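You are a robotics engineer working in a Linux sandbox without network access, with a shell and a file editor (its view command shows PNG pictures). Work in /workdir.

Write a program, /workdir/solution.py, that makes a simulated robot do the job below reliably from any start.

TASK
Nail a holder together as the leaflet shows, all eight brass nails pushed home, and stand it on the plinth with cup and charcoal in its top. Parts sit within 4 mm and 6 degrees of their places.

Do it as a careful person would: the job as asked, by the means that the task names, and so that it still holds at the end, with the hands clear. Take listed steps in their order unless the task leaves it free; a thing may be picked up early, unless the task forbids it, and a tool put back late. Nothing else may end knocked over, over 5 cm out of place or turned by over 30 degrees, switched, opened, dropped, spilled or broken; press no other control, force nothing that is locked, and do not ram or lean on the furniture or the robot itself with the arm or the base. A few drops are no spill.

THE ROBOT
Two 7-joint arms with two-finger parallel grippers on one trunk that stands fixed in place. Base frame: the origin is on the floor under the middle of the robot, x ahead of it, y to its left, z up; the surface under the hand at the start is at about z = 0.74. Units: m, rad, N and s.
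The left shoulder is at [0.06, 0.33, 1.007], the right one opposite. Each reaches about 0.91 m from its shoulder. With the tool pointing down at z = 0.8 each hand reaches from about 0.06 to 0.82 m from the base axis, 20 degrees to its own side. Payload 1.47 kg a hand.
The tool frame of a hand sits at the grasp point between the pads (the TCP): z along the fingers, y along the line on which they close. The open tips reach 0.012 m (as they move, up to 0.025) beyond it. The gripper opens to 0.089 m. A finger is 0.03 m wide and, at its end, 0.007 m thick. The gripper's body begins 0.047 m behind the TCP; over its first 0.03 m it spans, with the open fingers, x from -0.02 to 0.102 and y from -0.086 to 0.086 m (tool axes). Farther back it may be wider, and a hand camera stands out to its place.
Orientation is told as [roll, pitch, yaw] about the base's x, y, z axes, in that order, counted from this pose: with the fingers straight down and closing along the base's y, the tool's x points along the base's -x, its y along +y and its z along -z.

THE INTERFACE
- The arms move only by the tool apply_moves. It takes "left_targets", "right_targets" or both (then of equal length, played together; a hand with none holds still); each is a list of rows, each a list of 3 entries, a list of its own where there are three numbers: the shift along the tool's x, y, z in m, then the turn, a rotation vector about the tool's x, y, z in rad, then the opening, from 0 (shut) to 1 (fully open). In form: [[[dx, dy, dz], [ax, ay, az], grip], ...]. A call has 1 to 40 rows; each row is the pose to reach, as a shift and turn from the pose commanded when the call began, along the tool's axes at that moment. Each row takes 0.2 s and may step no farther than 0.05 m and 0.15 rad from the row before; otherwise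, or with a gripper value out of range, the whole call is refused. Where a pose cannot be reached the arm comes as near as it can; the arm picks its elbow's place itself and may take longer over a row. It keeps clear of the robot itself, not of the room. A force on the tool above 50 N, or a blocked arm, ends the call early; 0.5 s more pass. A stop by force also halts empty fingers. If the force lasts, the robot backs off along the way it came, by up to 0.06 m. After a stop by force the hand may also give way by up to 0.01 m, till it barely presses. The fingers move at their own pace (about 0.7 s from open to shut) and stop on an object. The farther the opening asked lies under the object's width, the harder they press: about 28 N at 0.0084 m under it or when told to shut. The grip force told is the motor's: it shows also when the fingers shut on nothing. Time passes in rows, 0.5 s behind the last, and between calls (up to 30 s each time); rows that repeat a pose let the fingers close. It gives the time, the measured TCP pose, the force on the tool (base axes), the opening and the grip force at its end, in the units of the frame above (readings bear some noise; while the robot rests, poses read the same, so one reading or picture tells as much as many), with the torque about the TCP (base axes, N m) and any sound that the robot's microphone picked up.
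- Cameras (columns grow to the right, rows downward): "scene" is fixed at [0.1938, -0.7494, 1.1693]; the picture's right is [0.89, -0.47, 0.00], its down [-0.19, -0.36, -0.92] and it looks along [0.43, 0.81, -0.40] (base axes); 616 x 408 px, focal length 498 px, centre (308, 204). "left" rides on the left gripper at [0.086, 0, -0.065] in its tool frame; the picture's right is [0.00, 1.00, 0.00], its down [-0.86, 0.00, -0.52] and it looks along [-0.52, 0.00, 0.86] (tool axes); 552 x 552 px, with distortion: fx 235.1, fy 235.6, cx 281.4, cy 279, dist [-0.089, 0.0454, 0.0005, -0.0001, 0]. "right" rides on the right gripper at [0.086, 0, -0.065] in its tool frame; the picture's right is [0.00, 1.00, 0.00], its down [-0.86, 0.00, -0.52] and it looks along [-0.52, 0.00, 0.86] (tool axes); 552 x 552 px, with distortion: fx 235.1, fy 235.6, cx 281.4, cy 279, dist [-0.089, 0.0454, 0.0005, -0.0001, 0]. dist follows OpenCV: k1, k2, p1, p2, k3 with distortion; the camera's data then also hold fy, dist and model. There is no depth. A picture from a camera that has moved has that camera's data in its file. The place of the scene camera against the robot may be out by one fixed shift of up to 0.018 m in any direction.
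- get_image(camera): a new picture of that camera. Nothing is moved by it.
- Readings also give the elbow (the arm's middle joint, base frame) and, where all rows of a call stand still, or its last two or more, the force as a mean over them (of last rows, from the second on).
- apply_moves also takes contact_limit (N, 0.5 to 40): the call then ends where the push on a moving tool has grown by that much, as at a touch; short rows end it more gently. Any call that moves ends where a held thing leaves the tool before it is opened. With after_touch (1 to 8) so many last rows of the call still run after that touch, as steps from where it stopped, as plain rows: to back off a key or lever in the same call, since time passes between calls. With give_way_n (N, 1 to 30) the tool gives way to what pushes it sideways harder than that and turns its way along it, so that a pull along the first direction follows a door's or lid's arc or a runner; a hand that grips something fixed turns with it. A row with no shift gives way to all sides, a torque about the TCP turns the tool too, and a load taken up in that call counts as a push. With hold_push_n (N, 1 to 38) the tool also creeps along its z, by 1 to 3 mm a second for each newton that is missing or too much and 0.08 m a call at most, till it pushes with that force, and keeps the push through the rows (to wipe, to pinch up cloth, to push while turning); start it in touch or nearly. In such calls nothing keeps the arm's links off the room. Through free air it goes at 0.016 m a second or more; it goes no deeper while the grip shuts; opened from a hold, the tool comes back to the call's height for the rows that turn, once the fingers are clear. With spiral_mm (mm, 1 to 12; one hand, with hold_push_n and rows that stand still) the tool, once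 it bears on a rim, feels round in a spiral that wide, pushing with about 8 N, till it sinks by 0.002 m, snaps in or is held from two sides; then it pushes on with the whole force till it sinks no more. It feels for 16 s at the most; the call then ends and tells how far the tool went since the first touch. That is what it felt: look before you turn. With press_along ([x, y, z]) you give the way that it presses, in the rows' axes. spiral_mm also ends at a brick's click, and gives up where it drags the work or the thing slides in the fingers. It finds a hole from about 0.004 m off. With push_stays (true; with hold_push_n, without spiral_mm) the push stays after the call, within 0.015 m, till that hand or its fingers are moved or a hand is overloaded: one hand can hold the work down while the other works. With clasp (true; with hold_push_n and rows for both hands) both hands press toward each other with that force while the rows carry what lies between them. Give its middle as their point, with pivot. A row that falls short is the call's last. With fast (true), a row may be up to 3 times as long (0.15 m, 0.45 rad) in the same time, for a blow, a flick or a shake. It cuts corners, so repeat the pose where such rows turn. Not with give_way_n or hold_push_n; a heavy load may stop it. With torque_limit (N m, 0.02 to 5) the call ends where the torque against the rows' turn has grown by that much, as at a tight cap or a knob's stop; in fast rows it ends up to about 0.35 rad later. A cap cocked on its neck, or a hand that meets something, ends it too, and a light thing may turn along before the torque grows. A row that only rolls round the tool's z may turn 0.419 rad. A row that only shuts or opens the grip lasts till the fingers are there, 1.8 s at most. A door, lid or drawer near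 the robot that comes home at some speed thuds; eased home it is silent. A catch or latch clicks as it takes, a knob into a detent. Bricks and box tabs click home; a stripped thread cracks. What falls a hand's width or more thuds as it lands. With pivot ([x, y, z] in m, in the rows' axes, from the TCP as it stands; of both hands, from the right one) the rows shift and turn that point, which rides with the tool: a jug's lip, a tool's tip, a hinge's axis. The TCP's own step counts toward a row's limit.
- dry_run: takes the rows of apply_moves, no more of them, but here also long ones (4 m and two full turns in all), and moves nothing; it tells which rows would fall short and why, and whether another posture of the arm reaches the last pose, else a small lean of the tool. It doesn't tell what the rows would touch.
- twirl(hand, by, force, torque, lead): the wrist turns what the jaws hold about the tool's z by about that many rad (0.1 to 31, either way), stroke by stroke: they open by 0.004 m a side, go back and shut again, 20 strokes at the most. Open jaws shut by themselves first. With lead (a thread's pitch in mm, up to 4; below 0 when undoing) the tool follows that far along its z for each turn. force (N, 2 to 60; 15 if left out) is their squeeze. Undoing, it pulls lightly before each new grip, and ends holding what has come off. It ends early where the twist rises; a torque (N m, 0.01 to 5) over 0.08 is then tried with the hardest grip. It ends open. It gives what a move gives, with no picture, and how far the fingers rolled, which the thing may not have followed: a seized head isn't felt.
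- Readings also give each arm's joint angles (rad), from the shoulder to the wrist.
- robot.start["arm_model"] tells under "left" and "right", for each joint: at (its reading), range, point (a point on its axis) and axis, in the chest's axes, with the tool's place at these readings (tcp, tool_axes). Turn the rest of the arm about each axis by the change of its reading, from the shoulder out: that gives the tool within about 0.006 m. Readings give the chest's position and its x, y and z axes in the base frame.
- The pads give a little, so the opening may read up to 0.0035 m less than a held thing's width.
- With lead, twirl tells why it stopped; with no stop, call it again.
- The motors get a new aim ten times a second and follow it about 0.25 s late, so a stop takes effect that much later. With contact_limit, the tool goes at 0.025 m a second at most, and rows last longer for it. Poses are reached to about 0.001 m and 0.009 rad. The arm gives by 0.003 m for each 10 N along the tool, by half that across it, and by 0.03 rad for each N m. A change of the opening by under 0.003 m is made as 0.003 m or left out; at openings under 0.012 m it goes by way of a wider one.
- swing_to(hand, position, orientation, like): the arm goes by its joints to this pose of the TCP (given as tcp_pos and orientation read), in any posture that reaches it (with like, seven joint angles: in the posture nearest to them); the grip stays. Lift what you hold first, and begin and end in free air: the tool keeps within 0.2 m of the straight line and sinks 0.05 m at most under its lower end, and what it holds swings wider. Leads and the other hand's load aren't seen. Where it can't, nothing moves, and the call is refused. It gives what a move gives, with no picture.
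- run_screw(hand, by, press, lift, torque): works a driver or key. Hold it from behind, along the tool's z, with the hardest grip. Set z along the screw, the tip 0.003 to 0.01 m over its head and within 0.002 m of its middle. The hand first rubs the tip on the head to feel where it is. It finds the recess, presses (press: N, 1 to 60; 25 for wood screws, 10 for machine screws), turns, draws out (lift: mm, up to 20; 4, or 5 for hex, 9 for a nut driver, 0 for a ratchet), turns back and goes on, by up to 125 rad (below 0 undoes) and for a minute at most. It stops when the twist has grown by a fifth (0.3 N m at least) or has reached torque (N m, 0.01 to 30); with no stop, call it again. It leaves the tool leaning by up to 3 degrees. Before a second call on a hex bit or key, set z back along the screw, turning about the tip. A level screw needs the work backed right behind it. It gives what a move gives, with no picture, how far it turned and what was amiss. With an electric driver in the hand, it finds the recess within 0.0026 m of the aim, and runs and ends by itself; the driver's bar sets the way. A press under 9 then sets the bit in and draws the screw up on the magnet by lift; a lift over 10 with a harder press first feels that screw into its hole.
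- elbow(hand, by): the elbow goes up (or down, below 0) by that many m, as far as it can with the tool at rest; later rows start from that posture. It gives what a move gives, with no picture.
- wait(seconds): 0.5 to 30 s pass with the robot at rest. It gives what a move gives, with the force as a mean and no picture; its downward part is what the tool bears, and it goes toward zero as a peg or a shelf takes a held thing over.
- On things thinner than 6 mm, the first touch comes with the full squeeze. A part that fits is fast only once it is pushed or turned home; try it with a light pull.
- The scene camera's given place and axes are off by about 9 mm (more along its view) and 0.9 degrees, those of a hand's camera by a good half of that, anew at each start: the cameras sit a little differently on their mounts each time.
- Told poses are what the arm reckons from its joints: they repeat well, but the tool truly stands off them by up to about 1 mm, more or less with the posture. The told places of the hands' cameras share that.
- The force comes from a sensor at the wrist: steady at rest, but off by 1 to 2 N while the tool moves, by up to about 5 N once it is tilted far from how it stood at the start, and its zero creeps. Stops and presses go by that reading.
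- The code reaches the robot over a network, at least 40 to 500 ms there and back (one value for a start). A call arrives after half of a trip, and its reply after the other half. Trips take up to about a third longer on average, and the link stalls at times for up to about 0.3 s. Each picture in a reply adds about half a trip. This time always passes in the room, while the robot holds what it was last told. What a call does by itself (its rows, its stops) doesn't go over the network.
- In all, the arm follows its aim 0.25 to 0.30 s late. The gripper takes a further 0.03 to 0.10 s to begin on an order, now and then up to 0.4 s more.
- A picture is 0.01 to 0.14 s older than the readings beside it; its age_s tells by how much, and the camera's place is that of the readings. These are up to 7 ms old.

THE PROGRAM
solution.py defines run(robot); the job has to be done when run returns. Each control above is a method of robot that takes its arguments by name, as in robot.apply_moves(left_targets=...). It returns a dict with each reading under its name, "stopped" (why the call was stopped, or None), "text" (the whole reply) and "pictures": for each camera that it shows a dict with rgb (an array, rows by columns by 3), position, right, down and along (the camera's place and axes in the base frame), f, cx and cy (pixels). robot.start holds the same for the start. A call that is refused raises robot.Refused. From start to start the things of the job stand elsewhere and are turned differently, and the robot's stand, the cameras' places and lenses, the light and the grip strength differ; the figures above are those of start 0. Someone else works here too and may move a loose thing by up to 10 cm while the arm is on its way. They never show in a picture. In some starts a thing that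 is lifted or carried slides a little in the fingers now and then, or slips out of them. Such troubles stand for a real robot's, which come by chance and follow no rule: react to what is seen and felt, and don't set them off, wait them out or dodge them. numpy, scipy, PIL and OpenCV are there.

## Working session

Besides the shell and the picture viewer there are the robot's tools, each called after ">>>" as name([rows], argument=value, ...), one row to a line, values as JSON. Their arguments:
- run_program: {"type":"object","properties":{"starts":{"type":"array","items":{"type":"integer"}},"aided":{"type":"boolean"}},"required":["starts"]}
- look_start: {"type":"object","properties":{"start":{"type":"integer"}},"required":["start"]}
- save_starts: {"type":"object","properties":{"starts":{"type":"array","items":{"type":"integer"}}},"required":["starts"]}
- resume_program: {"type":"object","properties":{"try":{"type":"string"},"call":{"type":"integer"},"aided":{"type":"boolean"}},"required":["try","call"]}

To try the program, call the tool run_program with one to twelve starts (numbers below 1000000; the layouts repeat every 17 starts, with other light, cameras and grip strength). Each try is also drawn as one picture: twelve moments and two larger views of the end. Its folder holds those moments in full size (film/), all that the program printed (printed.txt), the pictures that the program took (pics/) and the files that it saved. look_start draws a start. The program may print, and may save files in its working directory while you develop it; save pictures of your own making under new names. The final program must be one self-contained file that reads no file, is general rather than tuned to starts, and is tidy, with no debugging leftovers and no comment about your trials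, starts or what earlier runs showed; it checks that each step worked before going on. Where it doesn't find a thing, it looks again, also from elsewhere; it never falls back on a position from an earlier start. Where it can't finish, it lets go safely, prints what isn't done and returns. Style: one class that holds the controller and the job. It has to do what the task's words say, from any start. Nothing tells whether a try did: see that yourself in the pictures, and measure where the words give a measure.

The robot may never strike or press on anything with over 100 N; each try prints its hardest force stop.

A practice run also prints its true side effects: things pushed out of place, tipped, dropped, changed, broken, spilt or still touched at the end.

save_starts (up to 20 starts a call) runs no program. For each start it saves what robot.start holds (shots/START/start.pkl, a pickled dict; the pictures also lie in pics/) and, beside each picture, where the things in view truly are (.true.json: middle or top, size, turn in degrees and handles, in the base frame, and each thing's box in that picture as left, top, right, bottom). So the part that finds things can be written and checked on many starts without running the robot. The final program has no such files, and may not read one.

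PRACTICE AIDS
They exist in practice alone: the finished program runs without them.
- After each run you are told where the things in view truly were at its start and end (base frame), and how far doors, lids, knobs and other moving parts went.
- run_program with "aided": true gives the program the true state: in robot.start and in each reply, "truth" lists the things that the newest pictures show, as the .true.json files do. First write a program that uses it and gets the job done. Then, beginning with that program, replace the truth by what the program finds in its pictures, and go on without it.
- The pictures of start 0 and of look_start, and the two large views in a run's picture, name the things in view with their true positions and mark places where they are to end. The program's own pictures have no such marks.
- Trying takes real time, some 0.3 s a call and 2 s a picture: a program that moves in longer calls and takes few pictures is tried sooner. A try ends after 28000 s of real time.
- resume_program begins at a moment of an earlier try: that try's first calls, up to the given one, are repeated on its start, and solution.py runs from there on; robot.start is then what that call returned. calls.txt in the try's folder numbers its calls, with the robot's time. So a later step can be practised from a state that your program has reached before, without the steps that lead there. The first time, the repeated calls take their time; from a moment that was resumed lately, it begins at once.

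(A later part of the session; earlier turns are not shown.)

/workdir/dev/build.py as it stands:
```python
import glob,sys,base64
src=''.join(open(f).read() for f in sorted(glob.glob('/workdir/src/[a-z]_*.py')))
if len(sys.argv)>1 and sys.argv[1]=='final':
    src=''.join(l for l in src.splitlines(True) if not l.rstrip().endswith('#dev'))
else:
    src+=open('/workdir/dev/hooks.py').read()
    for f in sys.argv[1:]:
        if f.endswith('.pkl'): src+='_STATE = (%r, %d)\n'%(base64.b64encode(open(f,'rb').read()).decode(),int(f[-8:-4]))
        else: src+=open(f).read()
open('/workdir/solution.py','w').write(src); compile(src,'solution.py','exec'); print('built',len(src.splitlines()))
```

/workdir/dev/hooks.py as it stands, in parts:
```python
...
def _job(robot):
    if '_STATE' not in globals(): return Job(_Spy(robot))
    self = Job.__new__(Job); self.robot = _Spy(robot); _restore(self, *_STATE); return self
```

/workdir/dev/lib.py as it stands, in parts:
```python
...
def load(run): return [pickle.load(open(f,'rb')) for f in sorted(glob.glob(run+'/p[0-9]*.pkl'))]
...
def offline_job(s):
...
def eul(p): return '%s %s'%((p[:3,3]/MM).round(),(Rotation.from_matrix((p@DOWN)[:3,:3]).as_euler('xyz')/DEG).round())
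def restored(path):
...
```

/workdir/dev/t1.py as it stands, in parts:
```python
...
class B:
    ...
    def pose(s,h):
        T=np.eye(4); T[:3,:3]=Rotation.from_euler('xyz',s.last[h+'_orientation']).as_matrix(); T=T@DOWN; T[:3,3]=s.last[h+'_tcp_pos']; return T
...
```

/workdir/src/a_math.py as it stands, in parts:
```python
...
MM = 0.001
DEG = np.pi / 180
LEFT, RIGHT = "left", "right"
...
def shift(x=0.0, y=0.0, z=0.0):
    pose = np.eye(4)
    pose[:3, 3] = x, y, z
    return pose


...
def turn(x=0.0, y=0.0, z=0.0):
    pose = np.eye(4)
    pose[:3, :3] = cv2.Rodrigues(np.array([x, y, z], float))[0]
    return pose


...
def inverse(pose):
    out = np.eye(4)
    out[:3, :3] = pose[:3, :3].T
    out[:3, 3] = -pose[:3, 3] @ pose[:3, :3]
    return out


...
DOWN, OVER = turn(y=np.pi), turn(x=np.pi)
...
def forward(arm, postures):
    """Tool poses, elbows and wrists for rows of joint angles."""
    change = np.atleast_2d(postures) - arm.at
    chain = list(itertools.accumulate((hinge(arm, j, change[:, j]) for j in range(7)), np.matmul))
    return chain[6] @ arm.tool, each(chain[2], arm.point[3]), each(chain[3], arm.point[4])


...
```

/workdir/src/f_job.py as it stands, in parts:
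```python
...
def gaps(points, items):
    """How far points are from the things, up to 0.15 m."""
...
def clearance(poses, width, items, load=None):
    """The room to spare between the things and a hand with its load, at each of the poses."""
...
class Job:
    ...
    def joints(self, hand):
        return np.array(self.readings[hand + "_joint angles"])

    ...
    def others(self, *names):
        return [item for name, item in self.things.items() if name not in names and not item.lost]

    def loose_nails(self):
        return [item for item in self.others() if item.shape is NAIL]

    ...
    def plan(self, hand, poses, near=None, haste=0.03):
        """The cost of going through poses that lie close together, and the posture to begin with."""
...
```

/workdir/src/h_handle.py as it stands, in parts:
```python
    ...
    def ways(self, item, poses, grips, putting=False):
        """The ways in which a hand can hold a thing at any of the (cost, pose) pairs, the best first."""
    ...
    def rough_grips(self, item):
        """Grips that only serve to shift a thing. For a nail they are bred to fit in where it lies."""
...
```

```bash
cd /workdir && cat > tmp/t.py <<'E'
exec(open('/workdir/dev/lib.py').read())
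for s in (12,16):
    arm,D=pickle.load(open('runs/018_start%d/swings.pkl'%s,'rb'))
    t=0
    n=0;m=0
    for d in D:
        err=abs(d['got']-d['q']).max()
        poses=forward(arm[d['hand']],np.linspace(d['q0'],d['q'],40))[0]; path=poses[:,:3,3]
        stray=cdist(path,np.linspace(path[0],path[-1])).min(1).max(); sink=path[[0,-1],2].min()-path[:,2].min()
        if err>0.3 or d['ok']!=1 or stray>0.2 or sink>0.05: print(d['hand'][0],d['ok'],'err %.2f stray %.2f sink %.2f dt %.1f room %.0f'%(err,stray,sink,d['t']-t,d['room']/MM),d['q0'].round(1),d['q'].round(1),d['got'].round(1) if err>0.3 else ''); n+=1
        t=d['t']
        if n>18: break
    print(np.percentile([abs(d['got']-d['q']).max() for d in D],[10,50,75,90]))
print(arm[LEFT].range)
E
python3 tmp/t.py
```

```text
l 1 err 0.02 stray 0.35 sink 0.03 dt 4.8 room 44 [-0.1  0.5 -0.3  1.9  0.4  2.3  1.3] [-0.6 -0.8 -1.1  3.  -2.6 -0.7 -1.8] 
l 1 err 0.02 stray 0.21 sink 0.00 dt 5.5 room 64 [-0.6 -0.8 -1.1  3.  -2.6 -0.7 -1.8] [ 0.1 -0.4  0.   2.6  0.   1.  -0.5] 
l 1 err 0.04 stray 0.25 sink 0.00 dt 5.0 room 81 [0.1 0.7 0.5 1.2 0.7 1.5 1.5] [ 2.  -1.2 -1.5  2.5  0.7  0.4 -2.2] 
l 1 err 0.08 stray 0.44 sink 0.00 dt 3.7 room 48 [ 1.1 -0.6 -0.5  2.8  2.5  0.1 -1.3] [-1.1 -1.4  1.   1.8  1.4  2.5 -0.1] 
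l 1 err 0.01 stray 0.23 sink 0.00 dt 3.3 room 49 [-1.1 -1.3  1.1  1.8  1.4  2.4 -0.1] [ 0.6  0.6  0.4  1.4 -0.7  1.5 -1.9] 
l 1 err 0.04 stray 0.25 sink 0.00 dt 3.9 room 81 [-0.5 -1.4  0.7  2.8  0.7  1.6 -0.9] [ 1.2 -0.4 -0.9  2.7 -1.9 -0.6 -1.6] 
l 1 err 0.07 stray 0.25 sink 0.00 dt 3.9 room 81 [ 1.1 -0.1 -0.5  2.  -0.   1.2 -0.4] [-1.7 -1.4  1.   2.1  1.2  2.   1.4] 
l 1 err 0.02 stray 0.22 sink 0.00 dt 3.9 room 81 [-1.6 -1.4  1.1  2.1  1.1  1.9  1.4] [ 1.1 -0.4 -0.5  2.6  1.1  0.9  1.5] 
l 1 err 0.00 stray 0.08 sink 0.06 dt 3.1 room 59 [ 1.1 -0.4 -0.5  2.6  1.1  0.9  1.5] [ 0.1 -0.5  0.5  2.6 -0.9  1.2  1.1] 
l 0 err 2.25 stray 0.28 sink 0.28 dt 0.0 room -86 [ 0.2 -0.2  0.1  2.4  0.6  0.6  1.6] [ 2.4  1.3 -1.1  2.7  2.4 -0.4 -0.2] [ 0.2 -0.2  0.1  2.4  0.6  0.6  1.6]
l 1 err 0.09 stray 0.07 sink 0.05 dt 3.7 room 46 [ 0.4 -0.9 -0.6  2.6 -0.4  1.4 -1. ] [ 2.1 -0.6 -1.5  2.4 -1.1  2.4  1.6] 
l 1 err 2.65 stray 0.20 sink 0.18 dt 3.0 room -57 [-0.1 -0.2 -0.1  2.2 -0.   1.1  0.6] [ 2.4  1.1 -0.9  2.5  1.8 -0.7 -1.3] [-0.2 -1.4  1.7  2.8 -0.6  0.2  1. ]
l 1 err 0.04 stray 0.23 sink 0.00 dt 3.8 room 55 [-0.2 -1.4  1.7  2.8 -0.6  0.2  1. ] [ 1.4 -0.6 -0.6  2.3 -0.4  1.3 -1.5] 
l 1 err 0.02 stray 0.20 sink 0.00 dt 3.9 room 53 [-0.4  0.7  0.3  1.3  0.5  1.9  0.7] [ 0.5 -0.6 -0.   2.8  2.5 -0.8  0.7] 
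l 1 err 0.05 stray 0.36 sink 0.00 dt 6.6 room 81 [ 0.4 -0.6 -0.   2.8  2.5 -0.8  0.7] [-0.1 -0.6 -1.5  2.8 -2.6 -0.7  2.2] 
l 1 err 0.07 stray 0.29 sink 0.00 dt 3.9 room 57 [-0.1 -0.6 -1.5  2.8 -2.6 -0.7  2.1] [-0.4  0.1  0.2  2.  -0.   1.   2. ] 
r 1 err 0.03 stray 0.31 sink 0.00 dt 4.1 room 81 [ 1.   0.5 -0.5  1.4  0.2  1.3  2.4] [-1.9 -1.2  1.1  1.7  1.1  1.9  1.2] 
r 1 err 0.22 stray 0.28 sink 0.00 dt 4.5 room 71 [-1.9 -1.1  1.2  1.7  1.1  1.9  1.2] [ 1.2  0.  -1.1  2.1  0.   1.  -0.6] 
r 1 err 0.01 stray 0.21 sink 0.19 dt 4.1 room -49 [ 0.3  0.3  0.2  1.6 -0.2  1.8  2.2] [ 1.7  1.3 -1.5  1.9 -0.2  1.3  2.5] 
[0.00741196 0.03437855 0.06525388 0.09717805]
l 1 err 0.05 stray 0.36 sink 0.00 dt 4.4 room 81 [ 0.4  0.5  0.5  1.3 -0.2  2.4  1.5] [-0.5 -1.4  0.8  2.5 -2.3 -0.8  2.4] 
l 1 err 0.05 stray 0.28 sink 0.00 dt 3.7 room 81 [-0.5 -1.4  0.8  2.5 -2.2 -0.8  2.3] [ 0.7 -0.2 -0.   2.3 -0.   1.   1.9] 
l 1 err 0.06 stray 0.23 sink 0.00 dt 4.0 room 81 [ 1.5 -1.1 -1.2  2.  -1.   1.7 -2. ] [-1.2 -0.5  0.8  2.3  0.4  1.2 -1.3] 
l 1 err 3.13 stray 0.36 sink 0.00 dt 3.4 room 47 [ 0.7  0.3 -0.2  1.7  0.1  1.1  0.7] [-0.1 -1.1 -1.7  2.7 -2.6 -0.8  1.2] [-0.9 -1.3 -1.2  3.1  0.5  1.1 -1.6]
l 1 err 0.03 stray 0.35 sink 0.00 dt 6.4 room 69 [-1.1 -0.7  1.3  2.8  2.4 -0.4 -1.3] [-0.3 -0.3 -0.2  2.5 -2.6 -0.9  1.4] 
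l 1 err 0.02 stray 0.25 sink 0.00 dt 3.7 room 38 [-0.4 -0.3 -0.2  2.5 -2.6 -0.9  1.4] [-0.3 -0.2  0.5  2.4 -0.1  1.4 -0.2] 
l 1 err 0.02 stray 0.35 sink 0.00 dt 4.9 room 66 [ 1.1  0.6 -0.6  1.3  0.3  1.3  2.2] [-0.7 -1.2  0.9  2.7 -2.6 -0.5  0.1] 
l 1 err 0.02 stray 0.31 sink 0.00 dt 4.7 room 67 [-0.7 -1.2  0.9  2.7 -2.6 -0.5  0. ] [ 0.3  0.1 -0.3  1.9  0.   2.1 -0.9] 
l 1 err 0.08 stray 0.23 sink 0.00 dt 3.8 room 81 [ 1.6 -1.2 -0.7  2.5 -0.7  1.7 -0.9] [-1.  -0.9  1.3  1.8  0.9  1.7 -2.6] 
l 1 err 0.06 stray 0.20 sink 0.00 dt 3.9 room 46 [-0.5  0.6  0.3  1.6 -0.2  2.4 -1.3] [ 0.6 -0.8  0.7  2.9  2.7 -0.  -0.7] 
l 1 err 0.03 stray 0.32 sink 0.00 dt 4.8 room 47 [ 0.6 -0.8  0.7  2.9  2.6 -0.  -0.6] [ 1.8 -0.9 -1.4  1.9 -0.9  1.5 -1.7] 
l 1 err 0.05 stray 0.33 sink 0.00 dt 5.2 room 46 [ 1.8 -0.9 -1.4  1.9 -0.8  1.5 -1.7] [-1.  -1.3  1.1  2.5  1.1  1.6  2.1] 
l 1 err 0.34 stray 0.06 sink 0.05 dt 6.1 room 67 [ 0.3 -0.5  0.   2.7  1.2  1.2 -2.4] [ 1.4  0.  -0.7  2.  -0.5  1.1  2.3] [ 1.1  0.  -0.4  2.  -0.6  1.1  2.3]
l 1 err 0.08 stray 0.23 sink 0.00 dt 3.6 room 81 [ 0.5 -0.1  0.6  2.1  0.1  1.2  0.7] [ 0.7 -0.5 -1.2  2.4 -2.3 -0.6  0.9] 
l 1 err 0.02 stray 0.20 sink 0.00 dt 3.6 room 70 [ 0.7 -0.5 -1.2  2.5 -2.2 -0.6  0.8] [ 0.   0.1  0.1  2.  -0.   1.  -1.5] 
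r 0 err 1.97 stray 0.24 sink 0.23 dt 0.0 room -55 [ 1.6  0.1 -0.5  2.  -0.5  1.  -0.9] [ 2.5  1.1 -1.2  2.7  1.4 -0.5 -1.3] [ 1.6  0.1 -0.5  2.  -0.5  1.  -0.9]
r 1 err 0.41 stray 0.29 sink 0.02 dt 4.4 room 58 [-0.3 -0.9  0.4  2.7  0.3  1.3  2.2] [-0.3  1.   0.9  2.  -2.5 -1.2  0.4] [-0.5  1.3  1.3  1.9 -2.9 -1.1  0.8]
r 1 err 0.04 stray 0.23 sink 0.10 dt 4.1 room -47 [-0.5  1.3  1.3  1.9 -2.9 -1.1  0.8] [ 1.  -0.4 -0.1  2.6 -0.1  0.9  0.3] 
[0.00644627 0.02899961 0.05443853 0.09136371]
[[-3.05433  3.05433]
 [-2.02458  2.05949]
 [-3.05433  3.05433]
 [-0.05236  3.15905]
 [-3.05433  3.05433]
 [-1.65806  3.10669]
 [-3.05433  3.05433]]
```

```bash
cd /workdir && grep -h "swing" runs/017_start6/log.txt | tail -12 | cut -c1-190; grep -h "swing r" runs/017_start4/log.txt | tail -9 | cut -c1-190
cat > dev/x_sw2.py <<'E'
def run(robot):
    self=_job(robot); self.readings.update(robot.start); hand=LEFT
    q0=self.joints(hand); print(q0.round(2))
    goal=shift(.4335,.1829,.93)@turn(z=-175.3*DEG)@DOWN
    q1=self.plan(hand,[goal])[1]; print(q1.round(2))
    def tr(pose,q):
        a=Rotation.from_matrix((pose @ DOWN)[:3, :3]).as_euler("xyz")
        try:
            self.readings.update(robot.swing_to(hand=hand, position=pose[:3, 3].tolist(), orientation=a.tolist(), **({} if q is None else dict(like=q.tolist())))); print('ok',self.joints(hand).round(2),self.readings['clock']); return True
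        except robot.Refused as e: print('no',e); return False
    done=0
    for k in range(8):
        for part in (1,0.75,0.5,0.4,0.3,0.2,0.1,0.05):
            f=done+part
            if f>1.001: continue
            q=q0+(q1-q0)*f; print(round(f,2),end=' ')
            if tr(forward(self.arm[hand],q)[0][0],q): done=f; break
        else: break
        if done>0.99: break
    print('nolike'); tr(goal,None)
E
python3 dev/build.py dev/x_sw2.py runs/017_start6/state0025.pkl
```

```text
#16 25s   . swing l <[391.8 359.8 953.3] [0.2 0.1 -90]> e [-0.2 0.2 -0.3] F [-0.2 -0.4 -0.1] w 88.8 0.1 q [-0 -0.5 -0 2.5 -0 1.1 1.5]
#18 28s   . swing l <[389.3 397.8 972.9] [0.1 0.1 -179.9]> e [-0 -0.2 0.1] F [0.1 -0.1 -0.3] w 88.8 0.1 q [-0.1 -0.5 -0.1 2.5 -0 1.1 -0.2]
#20 30s   . swing r <[392 -67.9 934.8] [0 0.2 90]> e [-0 -0.1 0.3] F [-0.1 0 -0.3] w 88.8 0 q [0.6 -0.1 0.1 2.3 0 1 2.2]
#22 34s   . swing r <[308.6 -12.3 934.6] [0.2 0.1 179.9]> e [0.8 -0.3 0.1] F [0 0.2 0] w 88.8 0 q [0.9 -0.2 0 2.3 0 1 0.9]
#24 37s   . swing r <[326.8 -65.5 934.7] [0.1 0.1 -70.1]> e [-0 -0.2 0.2] F [-0.1 -0.1 -0.1] w 88.8 0 q [0.8 -0.3 -0 2.4 -0 1 -1.1]
#26 69s   . swing l <[556.9 362.9 1090.1] [53.6 29.1 -130.9]> e [-0.4 0.1 -0.6] F [-0.3 0.1 -0.7] w 88.8 0 q [0.4 -0.5 -0.4 2.5 1 0.3 -0.4]
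#27 72s   . swing l <[300.3 373.6 853.9] [0 3.7 -104.4]> e [0 -0.2 -0.3] F [-0.1 0 -0.2] w 88.8 0 q [1.4 -0.4 -1.2 2.6 2.5 -0.9 -1.2]
#34 87s   . swing l <[299.6 373.9 910.2] [0 3.6 -104.9]> e [0.2 0 0.6] F [-0.4 -0.2 -0.9] w 7.6 27.7 q [1.2 -0.5 -1 2.5 2.5 -1.1 -1.2]
#35 90s   . swing r <[420.4 -300.7 960.1] [0.1 0.1 -134.9]> e [0.4 -0.7 0.1] F [0.2 0 -0.6] w 88.8 0 q [0.1 -0.4 -0 2.4 -0 1.1 -0.7]
#36 95s   . swing l <[299.5 373.7 960] [0.1 3.6 -104.9]> e [0.1 -0.2 0.2] F [-0.4 -0.5 -0.8] w 7.6 28 q [1.2 -0.6 -0.9 2.4 2.6 -1.2 -1.2]
#37 100s   . swing l <[299.1 374.1 1010.1] [0 3.6 -104.9]> e [-0.2 -0.3 0] F [-0.3 -0.2 -0.4] w 7.6 27.9 q [1.1 -0.6 -0.8 2.3 2.7 -1.3 -1.3]
#38 107s   . swing l <[299.4 374.9 1061] [0 3.6 -104.9]> e [-0.1 0.3 0.6] F [-0.8 -0.1 -0.8] w 7.6 27.3 q [1.1 -0.5 -0.8 2.1 2.7 -1.5 -1.4]
#152 350s   . swing r <[303 -301 807.1] [10 -0 -16.3]> e [-0.3 0.1 0] F [0 0.2 -0.3] w 88.4 0.2 q [1.6 -0.6 -1.4 2.6 2.4 -0.7 1.2]
#160 370s   . swing r <[458.7 -175.6 1022.8] [-53.7 -17.9 124.1]> e [-0.4 -0 0.3] F [0.6 -0.1 0.2] w 2 24.2 q [1.6 -1 -0.9 2.5 2 -0.5 -0.7]
#161 375s   . swing r <[458.5 -175.6 1072.9] [-53.7 -17.8 124.1]> e [-0.5 0.2 0.5] F [0.3 -0.5 0.3] w 2 23.4 q [1.7 -1 -0.8 2.3 2.1 -0.7 -0.8]
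#162 382s   . swing r <[379.8 -126.4 1240.8] [-61.9 46.8 165.3]> e [-0.1 -0.2 0.6] F [0.9 -0.6 -0.3] w 2 23.3 q [1.8 -1.1 -0.5 2.2 2.2 -0.8 -1.9]
#163 386s   . swing r <[379.2 -126.1 1290.6] [-61.8 46.7 165.3]> e [-0.7 0 -0] F [1.1 -0.5 -0.2] w 2 24.1 q [1.8 -1 -0.5 2 2.2 -0.9 -2]
#164 396s   . swing r <[379.8 -126.2 1340.8] [-61.8 46.7 165.3]> e [-0.1 0.2 0.6] F [0.5 -0.6 -0.2] w 2 23.5 q [1.9 -0.9 -0.5 1.7 2.2 -1 -2]
#165 398s   . swing r <[421.3 -4.2 1432.6] [-158 85.3 81.1]> e [0.4 -0.4 0.3] F [1.8 -0.2 0.2] w 2 24.4 q [2.2 -0.8 -0.6 1.7 1.8 -0.6 -2.4]
#166 401s   . swing r <[421 -3.2 1482.6] [-159.8 85.3 79.2]> e [-0.2 0.6 0.3] F [0.8 -0.3 -0.5] w 2 23.7 q [2.4 -0.7 -0.7 1.4 1.9 -0.8 -2.6]
#167 409s   . swing r <[420.4 -2.9 1532.1] [-159.1 85.3 79.9]> e [-0.1 -0.3 0.1] F [1 -0.4 -0.4] w 2 23.2 q [2.8 -0.6 -0.8 0.9 1.9 -0.9 -2.9]
built 1772
```

>>> resume_program(try="017_start6", call=33)

```text
start 6: the program ran to its end; ended at 91 s after 16 calls; force stops 0; side effects: hj side0 is still touched; picture: runs/019_start6/film.png
truly, at the start (base frame, m): small plinth middle [0.435, -0.163, 0.76], turned -102.0 degrees; drilled side panel middle [0.301, 0.376, 0.78], turned -105.0 degrees; drilled side panel middle [0.255, 0.388, 0.78], turned -105.0 degrees; drilled keyhole panel middle [0.439, 0.306, 0.764], turned -180.0 degrees; drilled keyhole panel middle [0.438, 0.431, 0.764], turned -180.0 degrees; tin cup middle [0.443, -0.294, 0.76], turned -149.0 degrees; charcoal tablet middle [0.274, -0.036, 0.748], turned -171.0 degrees; brass dome nail middle [0.229, -0.036, 0.744], turned 139.0 degrees; brass dome nail middle [0.28, -0.381, 0.744], turned 114.0 degrees; brass dome nail middle [0.619, -0.268, 0.744], turned 135.0 degrees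; brass dome nail middle [0.315, -0.332, 0.744], turned 86.0 degrees; brass dome nail middle [0.247, 0.079, 0.744], turned -152.0 degrees; brass dome nail middle [0.264, 0.039, 0.744], turned 52.0 degrees; brass dome nail middle [0.299, -0.119, 0.744], turned 6.0 degrees; brass dome nail middle [0.366, -0.433, 0.744], turned -115.0 degrees; leaflet middle [0.648, 0.046, 0.873], turned -91.0 degrees
truly, at the end (base frame, m): small plinth middle [0.435, -0.163, 0.76], turned -102.0 degrees; drilled side panel middle [0.434, 0.183, 0.895], turned -175.0 degrees; drilled side panel middle [0.255, 0.388, 0.78], turned -105.0 degrees; drilled keyhole panel middle [0.439, 0.306, 0.764], turned -180.0 degrees; drilled keyhole panel middle [0.438, 0.431, 0.764], turned -180.0 degrees; tin cup middle [0.443, -0.294, 0.76], turned -149.0 degrees; charcoal tablet middle [0.274, -0.036, 0.748], turned -171.0 degrees; brass dome nail middle [0.229, -0.036, 0.744], turned 139.0 degrees; brass dome nail middle [0.619, -0.268, 0.744], turned 135.0 degrees; brass dome nail middle [0.247, 0.079, 0.744], turned -152.0 degrees; brass dome nail middle [0.264, 0.039, 0.744], turned 52.0 degrees; brass dome nail middle [0.299, -0.119, 0.744], turned 6.0 degrees; nail block middle [0.312, -0.22, 0.746], turned -90.0 degrees; panel rest middle [0.439, 0.366, 0.75], turned -90.0 degrees; leaflet middle [0.648, 0.046, 0.873], turned -91.0 degrees; slotted block middle [0.278, 0.382, 0.754], turned -105.0 degrees
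[ 1.36 -0.45 -1.19  2.55  2.5  -0.88 -1.18]
[ 0.54 -0.18 -0.15  2.35 -0.03  0.98  0.48]
1 no it found no way there; nothing moved
0.75 no it found no way there; nothing moved
0.5 no it found no way there; nothing moved
0.4 no it found no way there; nothing moved
0.3 ok [ 1.09 -0.36 -0.86  2.49  1.75 -0.31 -0.69] 84.3
0.8 no it found no way there; nothing moved
0.7 no it found no way there; nothing moved
0.6 no it found no way there; nothing moved
0.5 no it found no way there; nothing moved
0.4 ok [ 1.01 -0.34 -0.76  2.46  1.51 -0.13 -0.54] 86.0
0.9 no it found no way there; nothing moved
0.8 no it found no way there; nothing moved
0.7 no it found no way there; nothing moved
0.6 ok [ 0.85 -0.29 -0.56  2.43  1.    0.24 -0.2 ] 87.7
1.0 ok [ 0.57 -0.19 -0.19  2.35 -0.04  0.98  0.49] 89.7
nolike
ok [ 0.58 -0.19 -0.19  2.35 -0.04  0.98  0.49] 90.5
```

```bash
cd /workdir && cat > tmp/t.py <<'E'
exec(open('/workdir/dev/lib.py').read())
self=restored('runs/017_start6/state0025.pkl')
q0=np.array([ 1.36,-0.45,-1.19,2.55,2.5,-0.88,-1.18]);q1=np.array([0.54,-0.18,-0.15,2.35,-0.03,0.98,0.48])
f=np.linspace(0,1,21)
P,E,W=forward(self.arm[LEFT],q0+f[:,None]*(q1-q0))
for a,p in zip(f,P): print(round(a,2),eul(p),round(np.arccos(-p[2,2])/DEG),(p[2,:3]).round(2),p[:3,2].round(2))
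E
python3 tmp/t.py; cat runs/019_start6/calls.txt | tail -20 | cut -c1-250
```

```text
0.0 [299. 373. 859.] [  -0.    4. -105.] 4 [ 0.06 -0.   -1.  ] [ 0.01  0.06 -1.  ]
0.05 [343. 383. 864.] [   8.    8. -105.] 11 [ 0.13  0.14 -0.98] [ 0.17  0.09 -0.98]
0.1 [386. 387. 876.] [  16.   11. -105.] 19 [ 0.18  0.28 -0.94] [ 0.32  0.1  -0.94]
0.15 [427. 386. 892.] [  24.   13. -106.] 27 [ 0.22  0.4  -0.89] [ 0.45  0.08 -0.89]
0.2 [465. 379. 913.] [  31.   15. -107.] 34 [ 0.25  0.5  -0.83] [ 0.56  0.05 -0.83]
0.25 [498. 365. 935.] [  38.   16. -109.] 41 [ 0.27  0.59 -0.76] [ 0.65 -0.   -0.76]
0.3 [525. 347. 958.] [  43.   17. -113.] 46 [ 0.29  0.66 -0.7 ] [ 0.71 -0.07 -0.7 ]
0.35 [546. 323. 979.] [  47.   18. -117.] 50 [ 0.3   0.7  -0.64] [ 0.75 -0.15 -0.64]
0.4 [561. 296. 998.] [  50.   18. -122.] 53 [ 0.31  0.73 -0.61] [ 0.76 -0.23 -0.61]
0.45 [ 569.  267. 1013.] [  52.   19. -127.] 54 [ 0.32  0.75 -0.58] [ 0.75 -0.32 -0.58]
0.5 [ 571.  237. 1023.] [  52.   19. -133.] 54 [ 0.33  0.75 -0.58] [ 0.71 -0.39 -0.58]
0.55 [ 567.  208. 1027.] [  51.   19. -140.] 53 [ 0.32  0.73 -0.6 ] [ 0.66 -0.46 -0.6 ]
0.6 [ 559.  182. 1027.] [  48.   18. -146.] 51 [ 0.32  0.71 -0.63] [ 0.59 -0.51 -0.63]
0.65 [ 546.  160. 1021.] [  45.   17. -153.] 47 [ 0.3   0.67 -0.68] [ 0.51 -0.53 -0.68]
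0.7 [ 531.  143. 1011.] [  40.   15. -159.] 43 [ 0.27  0.63 -0.73] [ 0.43 -0.53 -0.73]
0.75 [513. 132. 997.] [  35.   13. -164.] 37 [ 0.23  0.56 -0.8 ] [ 0.34 -0.5  -0.8 ]
0.8 [495. 129. 982.] [  29.   10. -168.] 31 [ 0.18  0.48 -0.86] [ 0.25 -0.45 -0.86]
0.85 [476. 132. 966.] [  23.    7. -172.] 24 [ 0.13  0.38 -0.91] [ 0.17 -0.37 -0.91]
0.9 [459. 142. 950.] [  16.    4. -174.] 16 [ 0.08  0.27 -0.96] [ 0.1  -0.26 -0.96]
0.95 [443. 158. 937.] [   8.    2. -176.] 8 [ 0.03  0.14 -0.99] [ 0.04 -0.14 -0.99]
1.0 [430. 180. 927.] [  -0.   -1. -176.] 1 [-0.01 -0.   -1.  ] [-0.01  0.   -1.  ]
19 27.7 s get_image
20 30.0 s swing_to
21 30.1 s get_image
22 33.5 s swing_to
23 33.6 s get_image
24 36.9 s swing_to
25 37.0 s get_image
26 69.0 s swing_to
27 71.5 s swing_to
28 71.6 s get_image
29 73.6 s apply_moves
30 76.6 s apply_moves
31 77.7 s apply_moves
32 80.2 s apply_moves
33 82.4 s apply_moves
34 84.3 s swing_to
35 86.0 s swing_to
36 87.7 s swing_to
37 89.7 s swing_to
38 90.5 s swing_to
```

```bash
cd /workdir && dev/L 017_start2 25 42 190 | grep -v "located\|nail 0\|calibr"; cat dev/ov.py; python3 dev/ov.py 017_start2 3 500 14 15 16
```

```text
#25 42s pic 12 r look<survey
#25 42s === STATE 25 after find the things
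#25 42s === STEP stand side panel 1 in bay A
#25 42s fetch side panel 1 left 0.2501 left 0.0283 <[532.6 283.6 836.2] [-0 -0 -175.3]>
#26 76s swing l <[412.5 455.7 855.1] [0 3.5 -72.4]> e [0.1 -0.6 -0.2] F [0.2 -0.2 0.2] w 88.7 0 q [-0.5 -0.1 0.2 2.5 -0 0.7 1.6]
#27 76s pic 13 l take<fetch
#27 76s refit side panel 1 0.8813 <[411.3 458.1 781.2] [0 -3.6 107.4]> by [-0.5358 -0.2618 -0.0034] [0.0027 0.0007 -0.2009] 15
#28 79s move l <[411.7 456.3 855.1] [0 3.5 -72.4]> e [-0.2 0.2 -0.2] F [0.1 -0.1 0.1] w 23.5 0.1
#29 82s move l <[411.9 456.3 815] [0 3.5 -72.4]> e [-0 0.2 -0.3] F [0.2 -0.1 0.1] w 23.5 0.1
#30 83s move l <[411.9 456.3 815.2] [0 3.5 -72.5]> e [-0 0.2 -0.1] F [0.1 -0.1 0.3] w 7.5 27.8
#31 86s move l <[411.8 456.2 855.5] [0 3.5 -72.4]> e [-0.1 0.1 0.2] F [0.3 -0.2 -0.4] w 7.5 28.1
#32 90s swing l <[471.5 402 926.1] [-0.6 2.4 -110.7]> e [-13.2 21.2 -22.1] F [0.1 -1 0.6] w 0 22.8 q [-0.3 -0.1 0.1 2.3 -0 0.9 1.1] stopped (left hand): the held thing left the tool
#33 92s wait l <[470.6 403.9 924.1] [-0.7 2.3 -110.3]> e [0 0 0] F [0.1 -0.3 0.1] w 0 22.4
#33 92s TROUBLE the side panel 1 slipped out of the left hand
#34 95s swing r <[420.3 -300.6 960] [-0.1 -0 -45.2]> e [0.3 -0.6 0] F [0 0.1 -0.1] w 88.7 0.1 q [0.2 -0.4 -0.1 2.4 -0 1.1 -2.2]
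#35 96s move l <[470.6 403.8 924.1] [-0.7 2.3 -110.3]> e [0 -0.1 0] F [0.3 -0.3 -0.1] w 88.7 0.1
#36 98s swing l <[471 394 924.1] [0 -0.1 -90]> e [0.4 0.2 0.1] F [0.2 0 -0.1] w 88.7 0 q [-0.1 -0.1 -0 2.3 0 1 1.4]
#37 98s pic 14 l look<find_again
#38 101s swing l <[422.1 398.4 917.7] [-2.1 11.8 179.7]> e [0.2 0.1 -0] F [0 -0.1 0.1] w 88.7 0.1 q [-0.1 -0.4 -0.1 2.7 -0.1 0.7 -0.1]
#39 101s pic 15 l look<find_again
#40 105s swing l <[476.3 414.7 923.4] [0 0.1 59.8]> e [0 -0.2 -0.6] F [0.1 -0.3 0] w 88.7 0 q [-0 -0.1 -0.2 2.3 -0 1 -2.3]
#41 105s pic 16 l look<find_again
#42 108s swing r <[446.1 -161.7 934.3] [0.1 0.2 -14.8]> e [0.5 1 -0.2] F [-0.3 0.2 0] w 88.7 0.1 q [0.4 -0.1 0.1 2.3 0 1 -2.5]
exec(open('/workdir/dev/lib.py').read())
# ov.py run cols size idx[:name,name][@u,v,h] ...   overlays what the program believed
def shape_of(n):
    k=KINDS.get(n.rstrip(' 0123456789')); return k.shape if k else {'jig':JIG}.get(n)
run=sorted(glob.glob('/workdir/runs/'+sys.argv[1]))[-1]; ims=[]; lab=[]
for a in sys.argv[4:]:
    win=None
    if '@' in a: a,w=a.split('@'); win=w
    i,_,names=a.partition(':'); p=pickle.load(open('%s/p%03d.pkl'%(run,int(i)),'rb')); v=view_of(p)
    T=dict(p['things']); T.update({l[0]:p['aim'][h]@l[1] for h,l in p['load'].items() if l})
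    items=[(shape_of(n),q) for n,q in T.items() if names and any(n.startswith(x) for x in names.split(',')) and shape_of(n)]
    if win and win[0] in 'lr':
        c=carry(p['aim'][LEFT if win[0]=='l' else RIGHT],[0,0,0.028]); win=[*project(v,c),float(win[1:])*MM/norm(c-v.camera[:3,3])*v.focal[0]]
    elif win: win=list(map(float,win.split(',')))
    ims.append(overlay(v,items,int(sys.argv[3]),window=win,gamma=float(os.environ.get('G',0.8)))); lab.append(i+' '+p['cam'][0]+' '+p['name'])
sheet(ims,int(sys.argv[2]),labels=lab)
```

View /workdir/tmp/m.png

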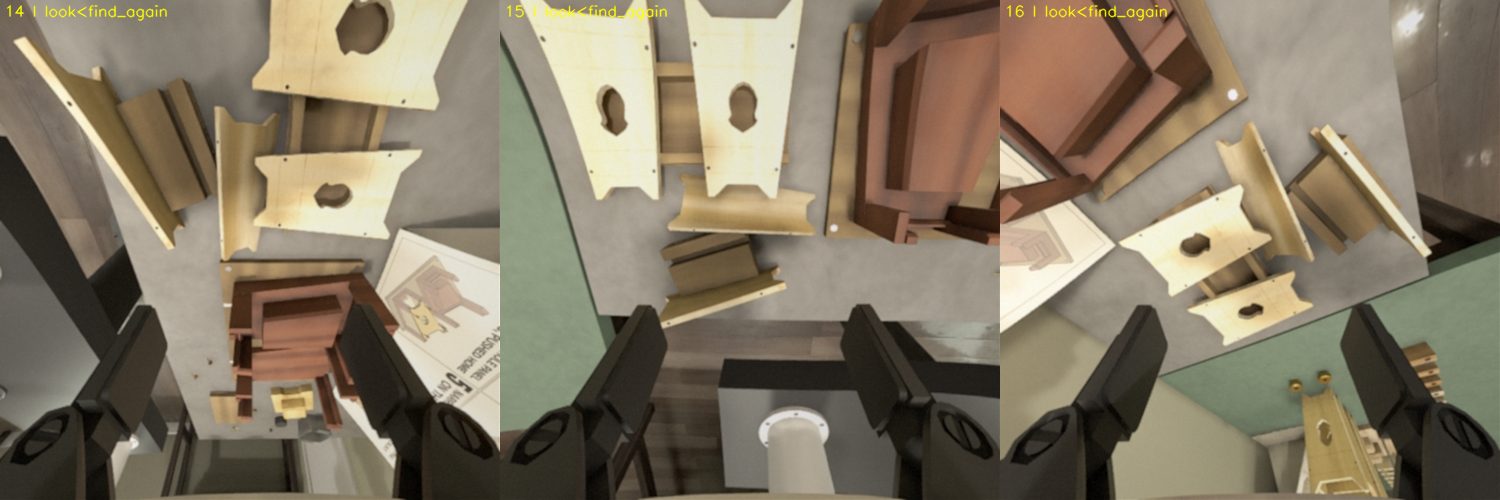

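```bash
cd /workdir && dev/L 017_start0 218 254 200 | grep -v "pic " ; cat dev/t_rough.py; grep "nail 0\|nail -" runs/017_start5/log.txt | cut -c1-100
```

```text
#218 530s move l <[628.5 235.5 894.7] [0.3 3.3 179.9]> e [0.1 -0.4 -0.6] F [-0.1 0.2 -0.7] w 0 22.7
#218 530s === STATE 218 after push nail 4 home in keyhole panel 1
#218 530s === STEP 
#218 530s === STATE 218 after 
#218 530s === STEP turn it over into bay B
#218 530s fetch trough left 0.0246 right 0.019 <[582.1 6 830.2] [-0 -0 175.1]>
#219 534s move l <[628.7 235.5 894.6] [0.3 3.3 179.9]> e [0.3 -0.4 -0.7] F [0 0.2 -0.6] w 88.7 0.1
#220 538s swing l <[556.7 193.8 880.1] [0 0 179.9]> e [0.1 -0.2 -0.1] F [0 0.3 -0.4] w 88.7 0 q [0.3 0.2 0 2 0 0.9 0.3]
#221 539s move l <[556.3 193.7 865.1] [0 -0.1 179.9]> e [-0.3 -0.3 -0.1] F [0 0.3 -0.4] w 88.7 0
#222 539s refit trough 0.7869 <[583.3 193.9 801.9] [0 0.2 -0.4]> by [0.7372 -0.0048 -0.3601] [0.0399 0.0321 -0.3604] 6
#223 541s move l <[557.5 194.5 865] [0 -0.1 179.6]> e [0.2 0.4 0.2] F [0 -0.1 -0.7] w 88.7 0.1
#224 544s move l <[557.4 194.5 824.9] [0 -0.1 179.4]> e [0.1 0.4 0.1] F [-0.1 0.3 -0.5] w 88.7 0.1
#225 546s move l <[557.4 194.4 825.4] [0 -0.1 179.5]> e [0.1 0.3 0.6] F [-0.4 -0.2 0.4] w 80.5 28.5
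#226 551s move l <[557.2 193.9 915.1] [0 -0.2 179.4]> e [-0.1 -0.2 0.3] F [-0.1 0.2 -1.8] w 80.5 27.9
#227 551s refit trough 0.7026 <[583.1 193.6 892] [-0 0.1 -0.4]> by [0.0358 -0.0222 -0.4322] [-0.0189 0.0866 -0.1798] 10
#228 554s move r <[429.7 -160 945.8] [20.6 43.2 -75.6]> e [-0.4 -0.1 -0.2] F [0.4 0.2 -0.1] w 23.9 0.1
#229 557s swing r <[420.3 -300.2 960.4] [-0 -0.2 -45]> e [0.3 -0.2 0.4] F [0 0 -0.3] w 23.9 0 q [0.1 -0.4 -0 2.4 -0 1.1 -2.3]
#230 559s move l <[557.4 193.8 929.8] [0 -0.2 179.4]> e [0.1 -0.3 -0] F [-0.1 0.2 -2] w 80.5 27.6
#231 562s swing l <[381 58.8 1009.4] [50.2 -14.9 162.1]> e [-0.3 -0.2 -0.2] F [0.1 0.2 -1.8] w 80.5 28.1 q [0.2 -0.1 0 2.2 0.9 1.4 -0.2]
#232 564s swing l <[416.8 -48.4 937.6] [89.9 -0.1 179.9]> e [0.2 0.3 -0.3] F [0.2 0.1 -1.4] w 80.5 28.3 q [0.4 0.3 0 2.4 1.9 1.4 -1.1]
#233 566s swing r <[367.7 -194.9 905.9] [-90 -5 179.8]> e [-0.1 0 -0.1] F [0.3 0.3 -0.2] w 23.9 0 q [-0.5 0.2 0.1 2.6 1.2 1.7 -1.2]
#235 569s move r <[442.8 -164.8 899.8] [-90.1 -5 -179.9]> e [0.3 0.1 0.3] F [-0.1 0.2 0.1] w 23.9 0
#236 569s refit trough 0.5591 <[443.2 -68 937.5] [-92.1 0.5 -0.1]> by [0.4467 -0.0776 -3.4749] [-2.1361 -0.0374 -0.2112] 18
#237 573s move r <[442.6 -162.9 903.4] [-88 -5.3 179.7]> e [-0.2 -0.1 0.4] F [0.6 0 -0.1] w 23.9 0
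#238 578s move r <[442.8 -97.3 900.9] [-88 -5.3 179.8]> e [-0 0.2 0.2] F [0.2 0.3 0.2] w 23.9 0.1
#239 579s move r <[443 -97.4 900.9] [-88.2 -5.2 179.8]> e [0.2 0.1 0.2] F [0 0 0.3] w 7.6 27.7
#240 580s move l <[416.9 -48.4 937.7] [90 -0.1 179.9]> e [0.3 0.3 -0.2] F [0.2 0.1 -0.3] w 88.7 0.1
#241 582s move l <[417 21.9 937.8] [90 -0.1 -180]> e [0.3 0.6 -0.1] F [0.2 0.1 -0.1] w 88.7 0
#242 586s swing l <[419.6 299.7 959.9] [0 -0.2 135.1]> e [-0.4 -0.3 -0.1] F [-0.2 0.3 -0.8] w 88.7 0.1 q [0 -0.4 0.1 2.4 0 1.1 -0.7]
#243 591s swing r <[426.7 -81.6 988.8] [-45.1 -26.1 -163.2]> e [-0 -0.2 0.3] F [0.6 0.3 -1.1] w 7.6 27.7 q [0.1 0.2 0.2 1.9 0.7 1.6 -0.1]
#244 593s swing r <[582 6.6 940.3] [0.1 -0.1 175.1]> e [-0.3 0.6 0.2] F [0.1 0.1 -1.3] w 7.6 27.7 q [0.6 0.5 0 1.4 -0 1.2 0.7]
#245 594s move r <[582.4 5.5 924.7] [0 -0.1 175.1]> e [0.1 -0.5 -0.4] F [0.2 0 -0.9] w 7.6 28.6
#246 594s refit trough 0.7458 <[582.8 43.5 896.4] [179.9 1 -0.4]> by [0.5221 -0.1423 0.2273] [-0.1968 -0.8249 0.2257] 8
#246 594s base 0.6862 <[0.2 1 0.2] [0 0 0.3]>
#247 596s move r <[581.7 7.1 920.6] [-0.1 0.5 175.6]> e [-0.5 0.3 0.2] F [0.1 0.2 -1.2] w 7.6 27.3
#248 603s move r <[583.5 7.4 828.4] [-0.4 0.7 175.6]> e [1.3 0.6 5.5] F [-1.4 -0.5 6.4] w 7.6 27.6
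#249 605s move r <[581.8 6.5 920.4] [-0.2 0.7 175.6]> e [-0.4 -0.3 0] F [0.5 -0.1 -1.1] w 7.6 27.7
#249 605s TROUBLE the trough doesn't come to rest where it should
#250 608s move r <[581.6 6.8 940.7] [-0.2 0.7 175.6]> e [-0.6 -0 0.3] F [0 0.1 -1.3] w 7.6 27.8
#251 612s swing r <[420 -299.9 959.8] [0.1 -0.1 135.1]> e [0 0.1 -0.2] F [0.3 0.2 -1.2] w 7.6 27.6 q [0.1 -0.4 -0 2.4 -0 1.1 0.9]
#251 612s fetch trough right 0 right 0.019 <[582.1 6 830.2] [-0 -0 175.1]>
#252 618s swing r <[580.9 4.7 940.6] [-0.3 0.8 175.4]> e [-0.6 -1.2 0.4] F [0.2 -0.1 -1.2] w 7.6 27.8 q [0.5 0.5 0.1 1.4 -0 1.2 0.7]
#253 620s move r <[581.6 6.1 925.8] [-0.3 0.8 175.4]> e [0.1 0.2 0.6] F [0.1 0.2 -0.9] w 7.6 28
#254 620s refit trough 0.7375 <[582.4 43.8 897.4] [-179.9 0.4 -0.4]> by [0.1138 0.3584 0.2688] [-0.0602 -0.3672 0.2648] 9
#254 620s base 0.679 <[0.4 0.9 0.1] [0 -0 0.2]>
exec(open('dev/lib.py').read())
for a in sys.argv[1:]:
    s,i=map(int,a.split(':')); self=offline_job(s); it=self.things['nail %d'%i]; J=self.things['jig'].pose
    for k in range(3):
        t0=time.time(); W=self.ways(it,[(0,it.pose)],self.rough_grips(it))
        if not W: print(a,'NONE'); continue
        w=W[0]; T=it.pose@w.grip.tool
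        print(a,len(W),w.hand,'cost %.1f grip %.1f room %.1f open %.0f mis %.0f'%(w.cost,w.grip.cost,clearance([T],w.grip.opening,self.others(it.name,'table'))[0]/MM,w.grip.opening/MM,np.arcsin(abs(w.grip.tool[2,1]).clip(0,1))/DEG),eul(inverse(J)@T),'head',(inverse(w.grip.tool)[:3,3]/MM).round(1),round(time.time()-t0,1))
#25 43s nail 0.2395 0.9325 <[332.9 -79.7 744.5] [-63.1 90 0]>
#25 43s nail 0.2298 0.9483 <[376.4 -114.5 744.5] [-58.8 90 0]>
#25 43s nail 0.2288 0.9349 <[336.1 -26.3 744.5] [-90.9 90 0]>
#25 43s nail 0.2179 0.9377 <[298.4 -114.6 744.5] [-168.8 90 0]>
#25 43s nail 0.2177 0.9465 <[295.6 19.1 744.5] [149.9 90 0]>
#25 43s nail 0.217 0.9279 <[629.5 -190.4 744.5] [155 90 0]>
#25 43s nail 0.184 0.9252 <[361.8 -323.5 744.5] [-41.7 90 0]>
#25 43s nail 0.1794 0.9278 <[276.2 133.7 744.5] [56 90 0]>
#25 43s nail 0.118 0.8256 <[518.1 304.1 744.5] [11.3 90 0]>
```

```bash
cd /workdir && cat > dev/t_rough2.py <<'E'
exec(open('dev/lib.py').read())
for s in map(int,sys.argv[1:]):
    self=offline_job(s); J=self.things['jig'].pose
    for n in ('side panel 1','side panel 2'): self.things.pop(n)
    for it in self.loose_nails():
        if self.ways(it,[(0,it.pose)],it.kind.grips): continue
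        near=sorted((round(gaps(it.pose[None,:3,3],[o])[0]/MM),o.name) for o in self.others(it.name,'table'))[:2]
        out=[]
        for k in range(3):
            W=self.ways(it,[(0,it.pose)],self.rough_grips(it))
            out.append('%s %.1f/%.1f r%.1f'%(W[0].hand[0],W[0].cost,W[0].grip.cost,clearance([it.pose@W[0].grip.tool],W[0].grip.opening,self.others(it.name,'table'))[0]/MM) if W else 'NONE')
        print(s,it.name,(it.pose[:2,3]/MM).round(),((inverse(J)@it.pose)[:2,3]/MM).round(),'dir',round(np.arctan2(it.pose[1,2],it.pose[0,2])/DEG),near,out,flush=True)
E
(OMP_NUM_THREADS=1 python3 dev/t_rough2.py 0 1 2 3 4 5 6 7 > tmp/a.txt & OMP_NUM_THREADS=1 python3 dev/t_rough2.py 8 9 10 11 12 13 14 15 16 > tmp/b.txt; wait); cat tmp/a.txt tmp/b.txt; grep "nail 0\|nail -" runs/017_start12/log.txt | cut -c1-100
```

```text
1 nail 3 [528. -62.] [ -56. -232.] dir -119 [(26, 'nail block'), (33, 'plinth')] ['r 0.0/0.0 r6.3', 'r 0.0/0.0 r5.8', 'r 0.0/0.0 r7.1']
1 nail 4 [461.  55.] [-123. -115.] dir -31 [(17, 'jig'), (54, 'nail 1')] ['l 0.3/0.2 r4.8', 'l 0.2/0.2 r5.0', 'l 0.3/0.3 r5.1']
2 nail 6 [633. 103.] [100. -68.] dir -119 [(12, 'jig'), (21, 'leaflet')] ['l 6.1/4.3 r2.0', 'NONE', 'l 6.4/4.3 r1.5']
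5 nail 8 [ 363. -323.] [-121. -444.] dir 171 [(5, 'nail block'), (56, 'cup')] ['r 7.4/3.5 r1.5', 'r 7.6/3.6 r1.3', 'r 12.7/5.6 r0.3']
8 nail 6 [637.  55.] [  55. -165.] dir 39 [(16, 'jig'), (48, 'leaflet')] ['l 1.2/1.0 r4.7', 'l 1.3/1.1 r4.7', 'l 1.3/1.3 r5.0']
8 nail 7 [464. 148.] [-119.  -72.] dir 60 [(13, 'jig'), (52, 'nail 3')] ['l 3.1/3.0 r5.3', 'l 3.1/3.1 r5.9', 'l 3.1/3.0 r5.7']
11 nail 6 [518. -48.] [ -64. -168.] dir 132 [(19, 'jig'), (47, 'nail block')] ['r 0.1/0.1 r5.0', 'r 0.1/0.1 r5.3', 'r 0.2/0.2 r5.3']
12 nail 3 [597.  43.] [-137. -128.] dir 69 [(31, 'jig'), (31, 'nail 4')] ['r 0.1/0.1 r5.4', 'r 0.1/0.0 r7.0', 'l 0.1/0.1 r10.1']
12 nail 6 [611. 202.] [-122.   32.] dir 39 [(16, 'jig'), (47, 'nail 7')] ['l 0.4/0.4 r5.2', 'l 0.5/0.5 r5.0', 'l 0.4/0.4 r5.2']
12 nail 8 [820.  15.] [  87. -156.] dir -39 [(7, 'jig'), (26, 'leaflet')] ['NONE', 'NONE', 'NONE']
13 nail 1 [440.  41.] [-143. -179.] dir -126 [(36, 'nail block'), (37, 'jig')] ['l 0.0/0.0 r8.9', 'l 0.0/0.0 r13.7', 'l 0.0/0.0 r12.6']
13 nail 4 [540. -84.] [ -43. -303.] dir 155 [(35, 'cup'), (38, 'nail block')] ['r 0.0/0.0 r10.1', 'r 0.0/0.0 r12.3', 'r 0.0/0.0 r8.1']
13 nail 5 [405. -63.] [-178. -283.] dir -60 [(17, 'nail block'), (84, 'nail 1')] ['r 1.4/1.1 r4.5', 'r 1.4/1.2 r4.7', 'r 1.4/1.0 r4.4']
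13 nail 6 [779. -92.] [ 196. -311.] dir 75 [(77, 'charcoal'), (83, 'leaflet')] ['r 1.6/1.3 r30.8', 'r 1.6/1.4 r7.7', 'r 1.6/1.4 r28.9']
14 nail 5 [ 727. -208.] [  93. -228.] dir 138 [(21, 'leaflet'), (34, 'plinth')] ['r 0.0/0.0 r6.4', 'r 0.0/0.0 r5.8', 'r 0.0/0.0 r7.3']
15 nail 3 [ 509. -120.] [-125. -190.] dir -119 [(15, 'nail block'), (37, 'nail 4')] ['r 0.5/0.5 r5.1', 'r 0.5/0.5 r5.0', 'r 0.5/0.4 r4.9']
16 nail 3 [640. -92.] [   4. -162.] dir 153 [(13, 'jig'), (41, 'nail 2')] ['r 3.1/3.0 r6.0', 'r 3.0/3.0 r5.3', 'r 3.1/3.1 r5.4']
#25 37s nail 0.2511 0.9333 <[552.5 -26.5 744.5] [-115.9 90 0]>
#25 37s nail 0.2293 0.8943 <[596 42.9 744.5] [-68.1 90 0]>
#25 37s nail 0.22 0.9248 <[635.1 -243.2 744.5] [-25.1 90 0]>
#25 37s nail 0.2131 0.8986 <[820.2 15.5 744.5] [37.7 90 0]>
#25 37s nail 0.2044 0.9162 <[651.2 -10.4 744.5] [-154 90 0]>
#25 37s nail 0.2001 0.8857 <[568 81.8 744.5] [-173.4 90 0]>
#25 37s nail 0.1748 0.9048 <[610.3 200.9 744.5] [-38.1 90 0]>
#25 37s nail 0.1742 0.8782 <[575.4 131.5 744.5] [-24.1 90 0]>
```

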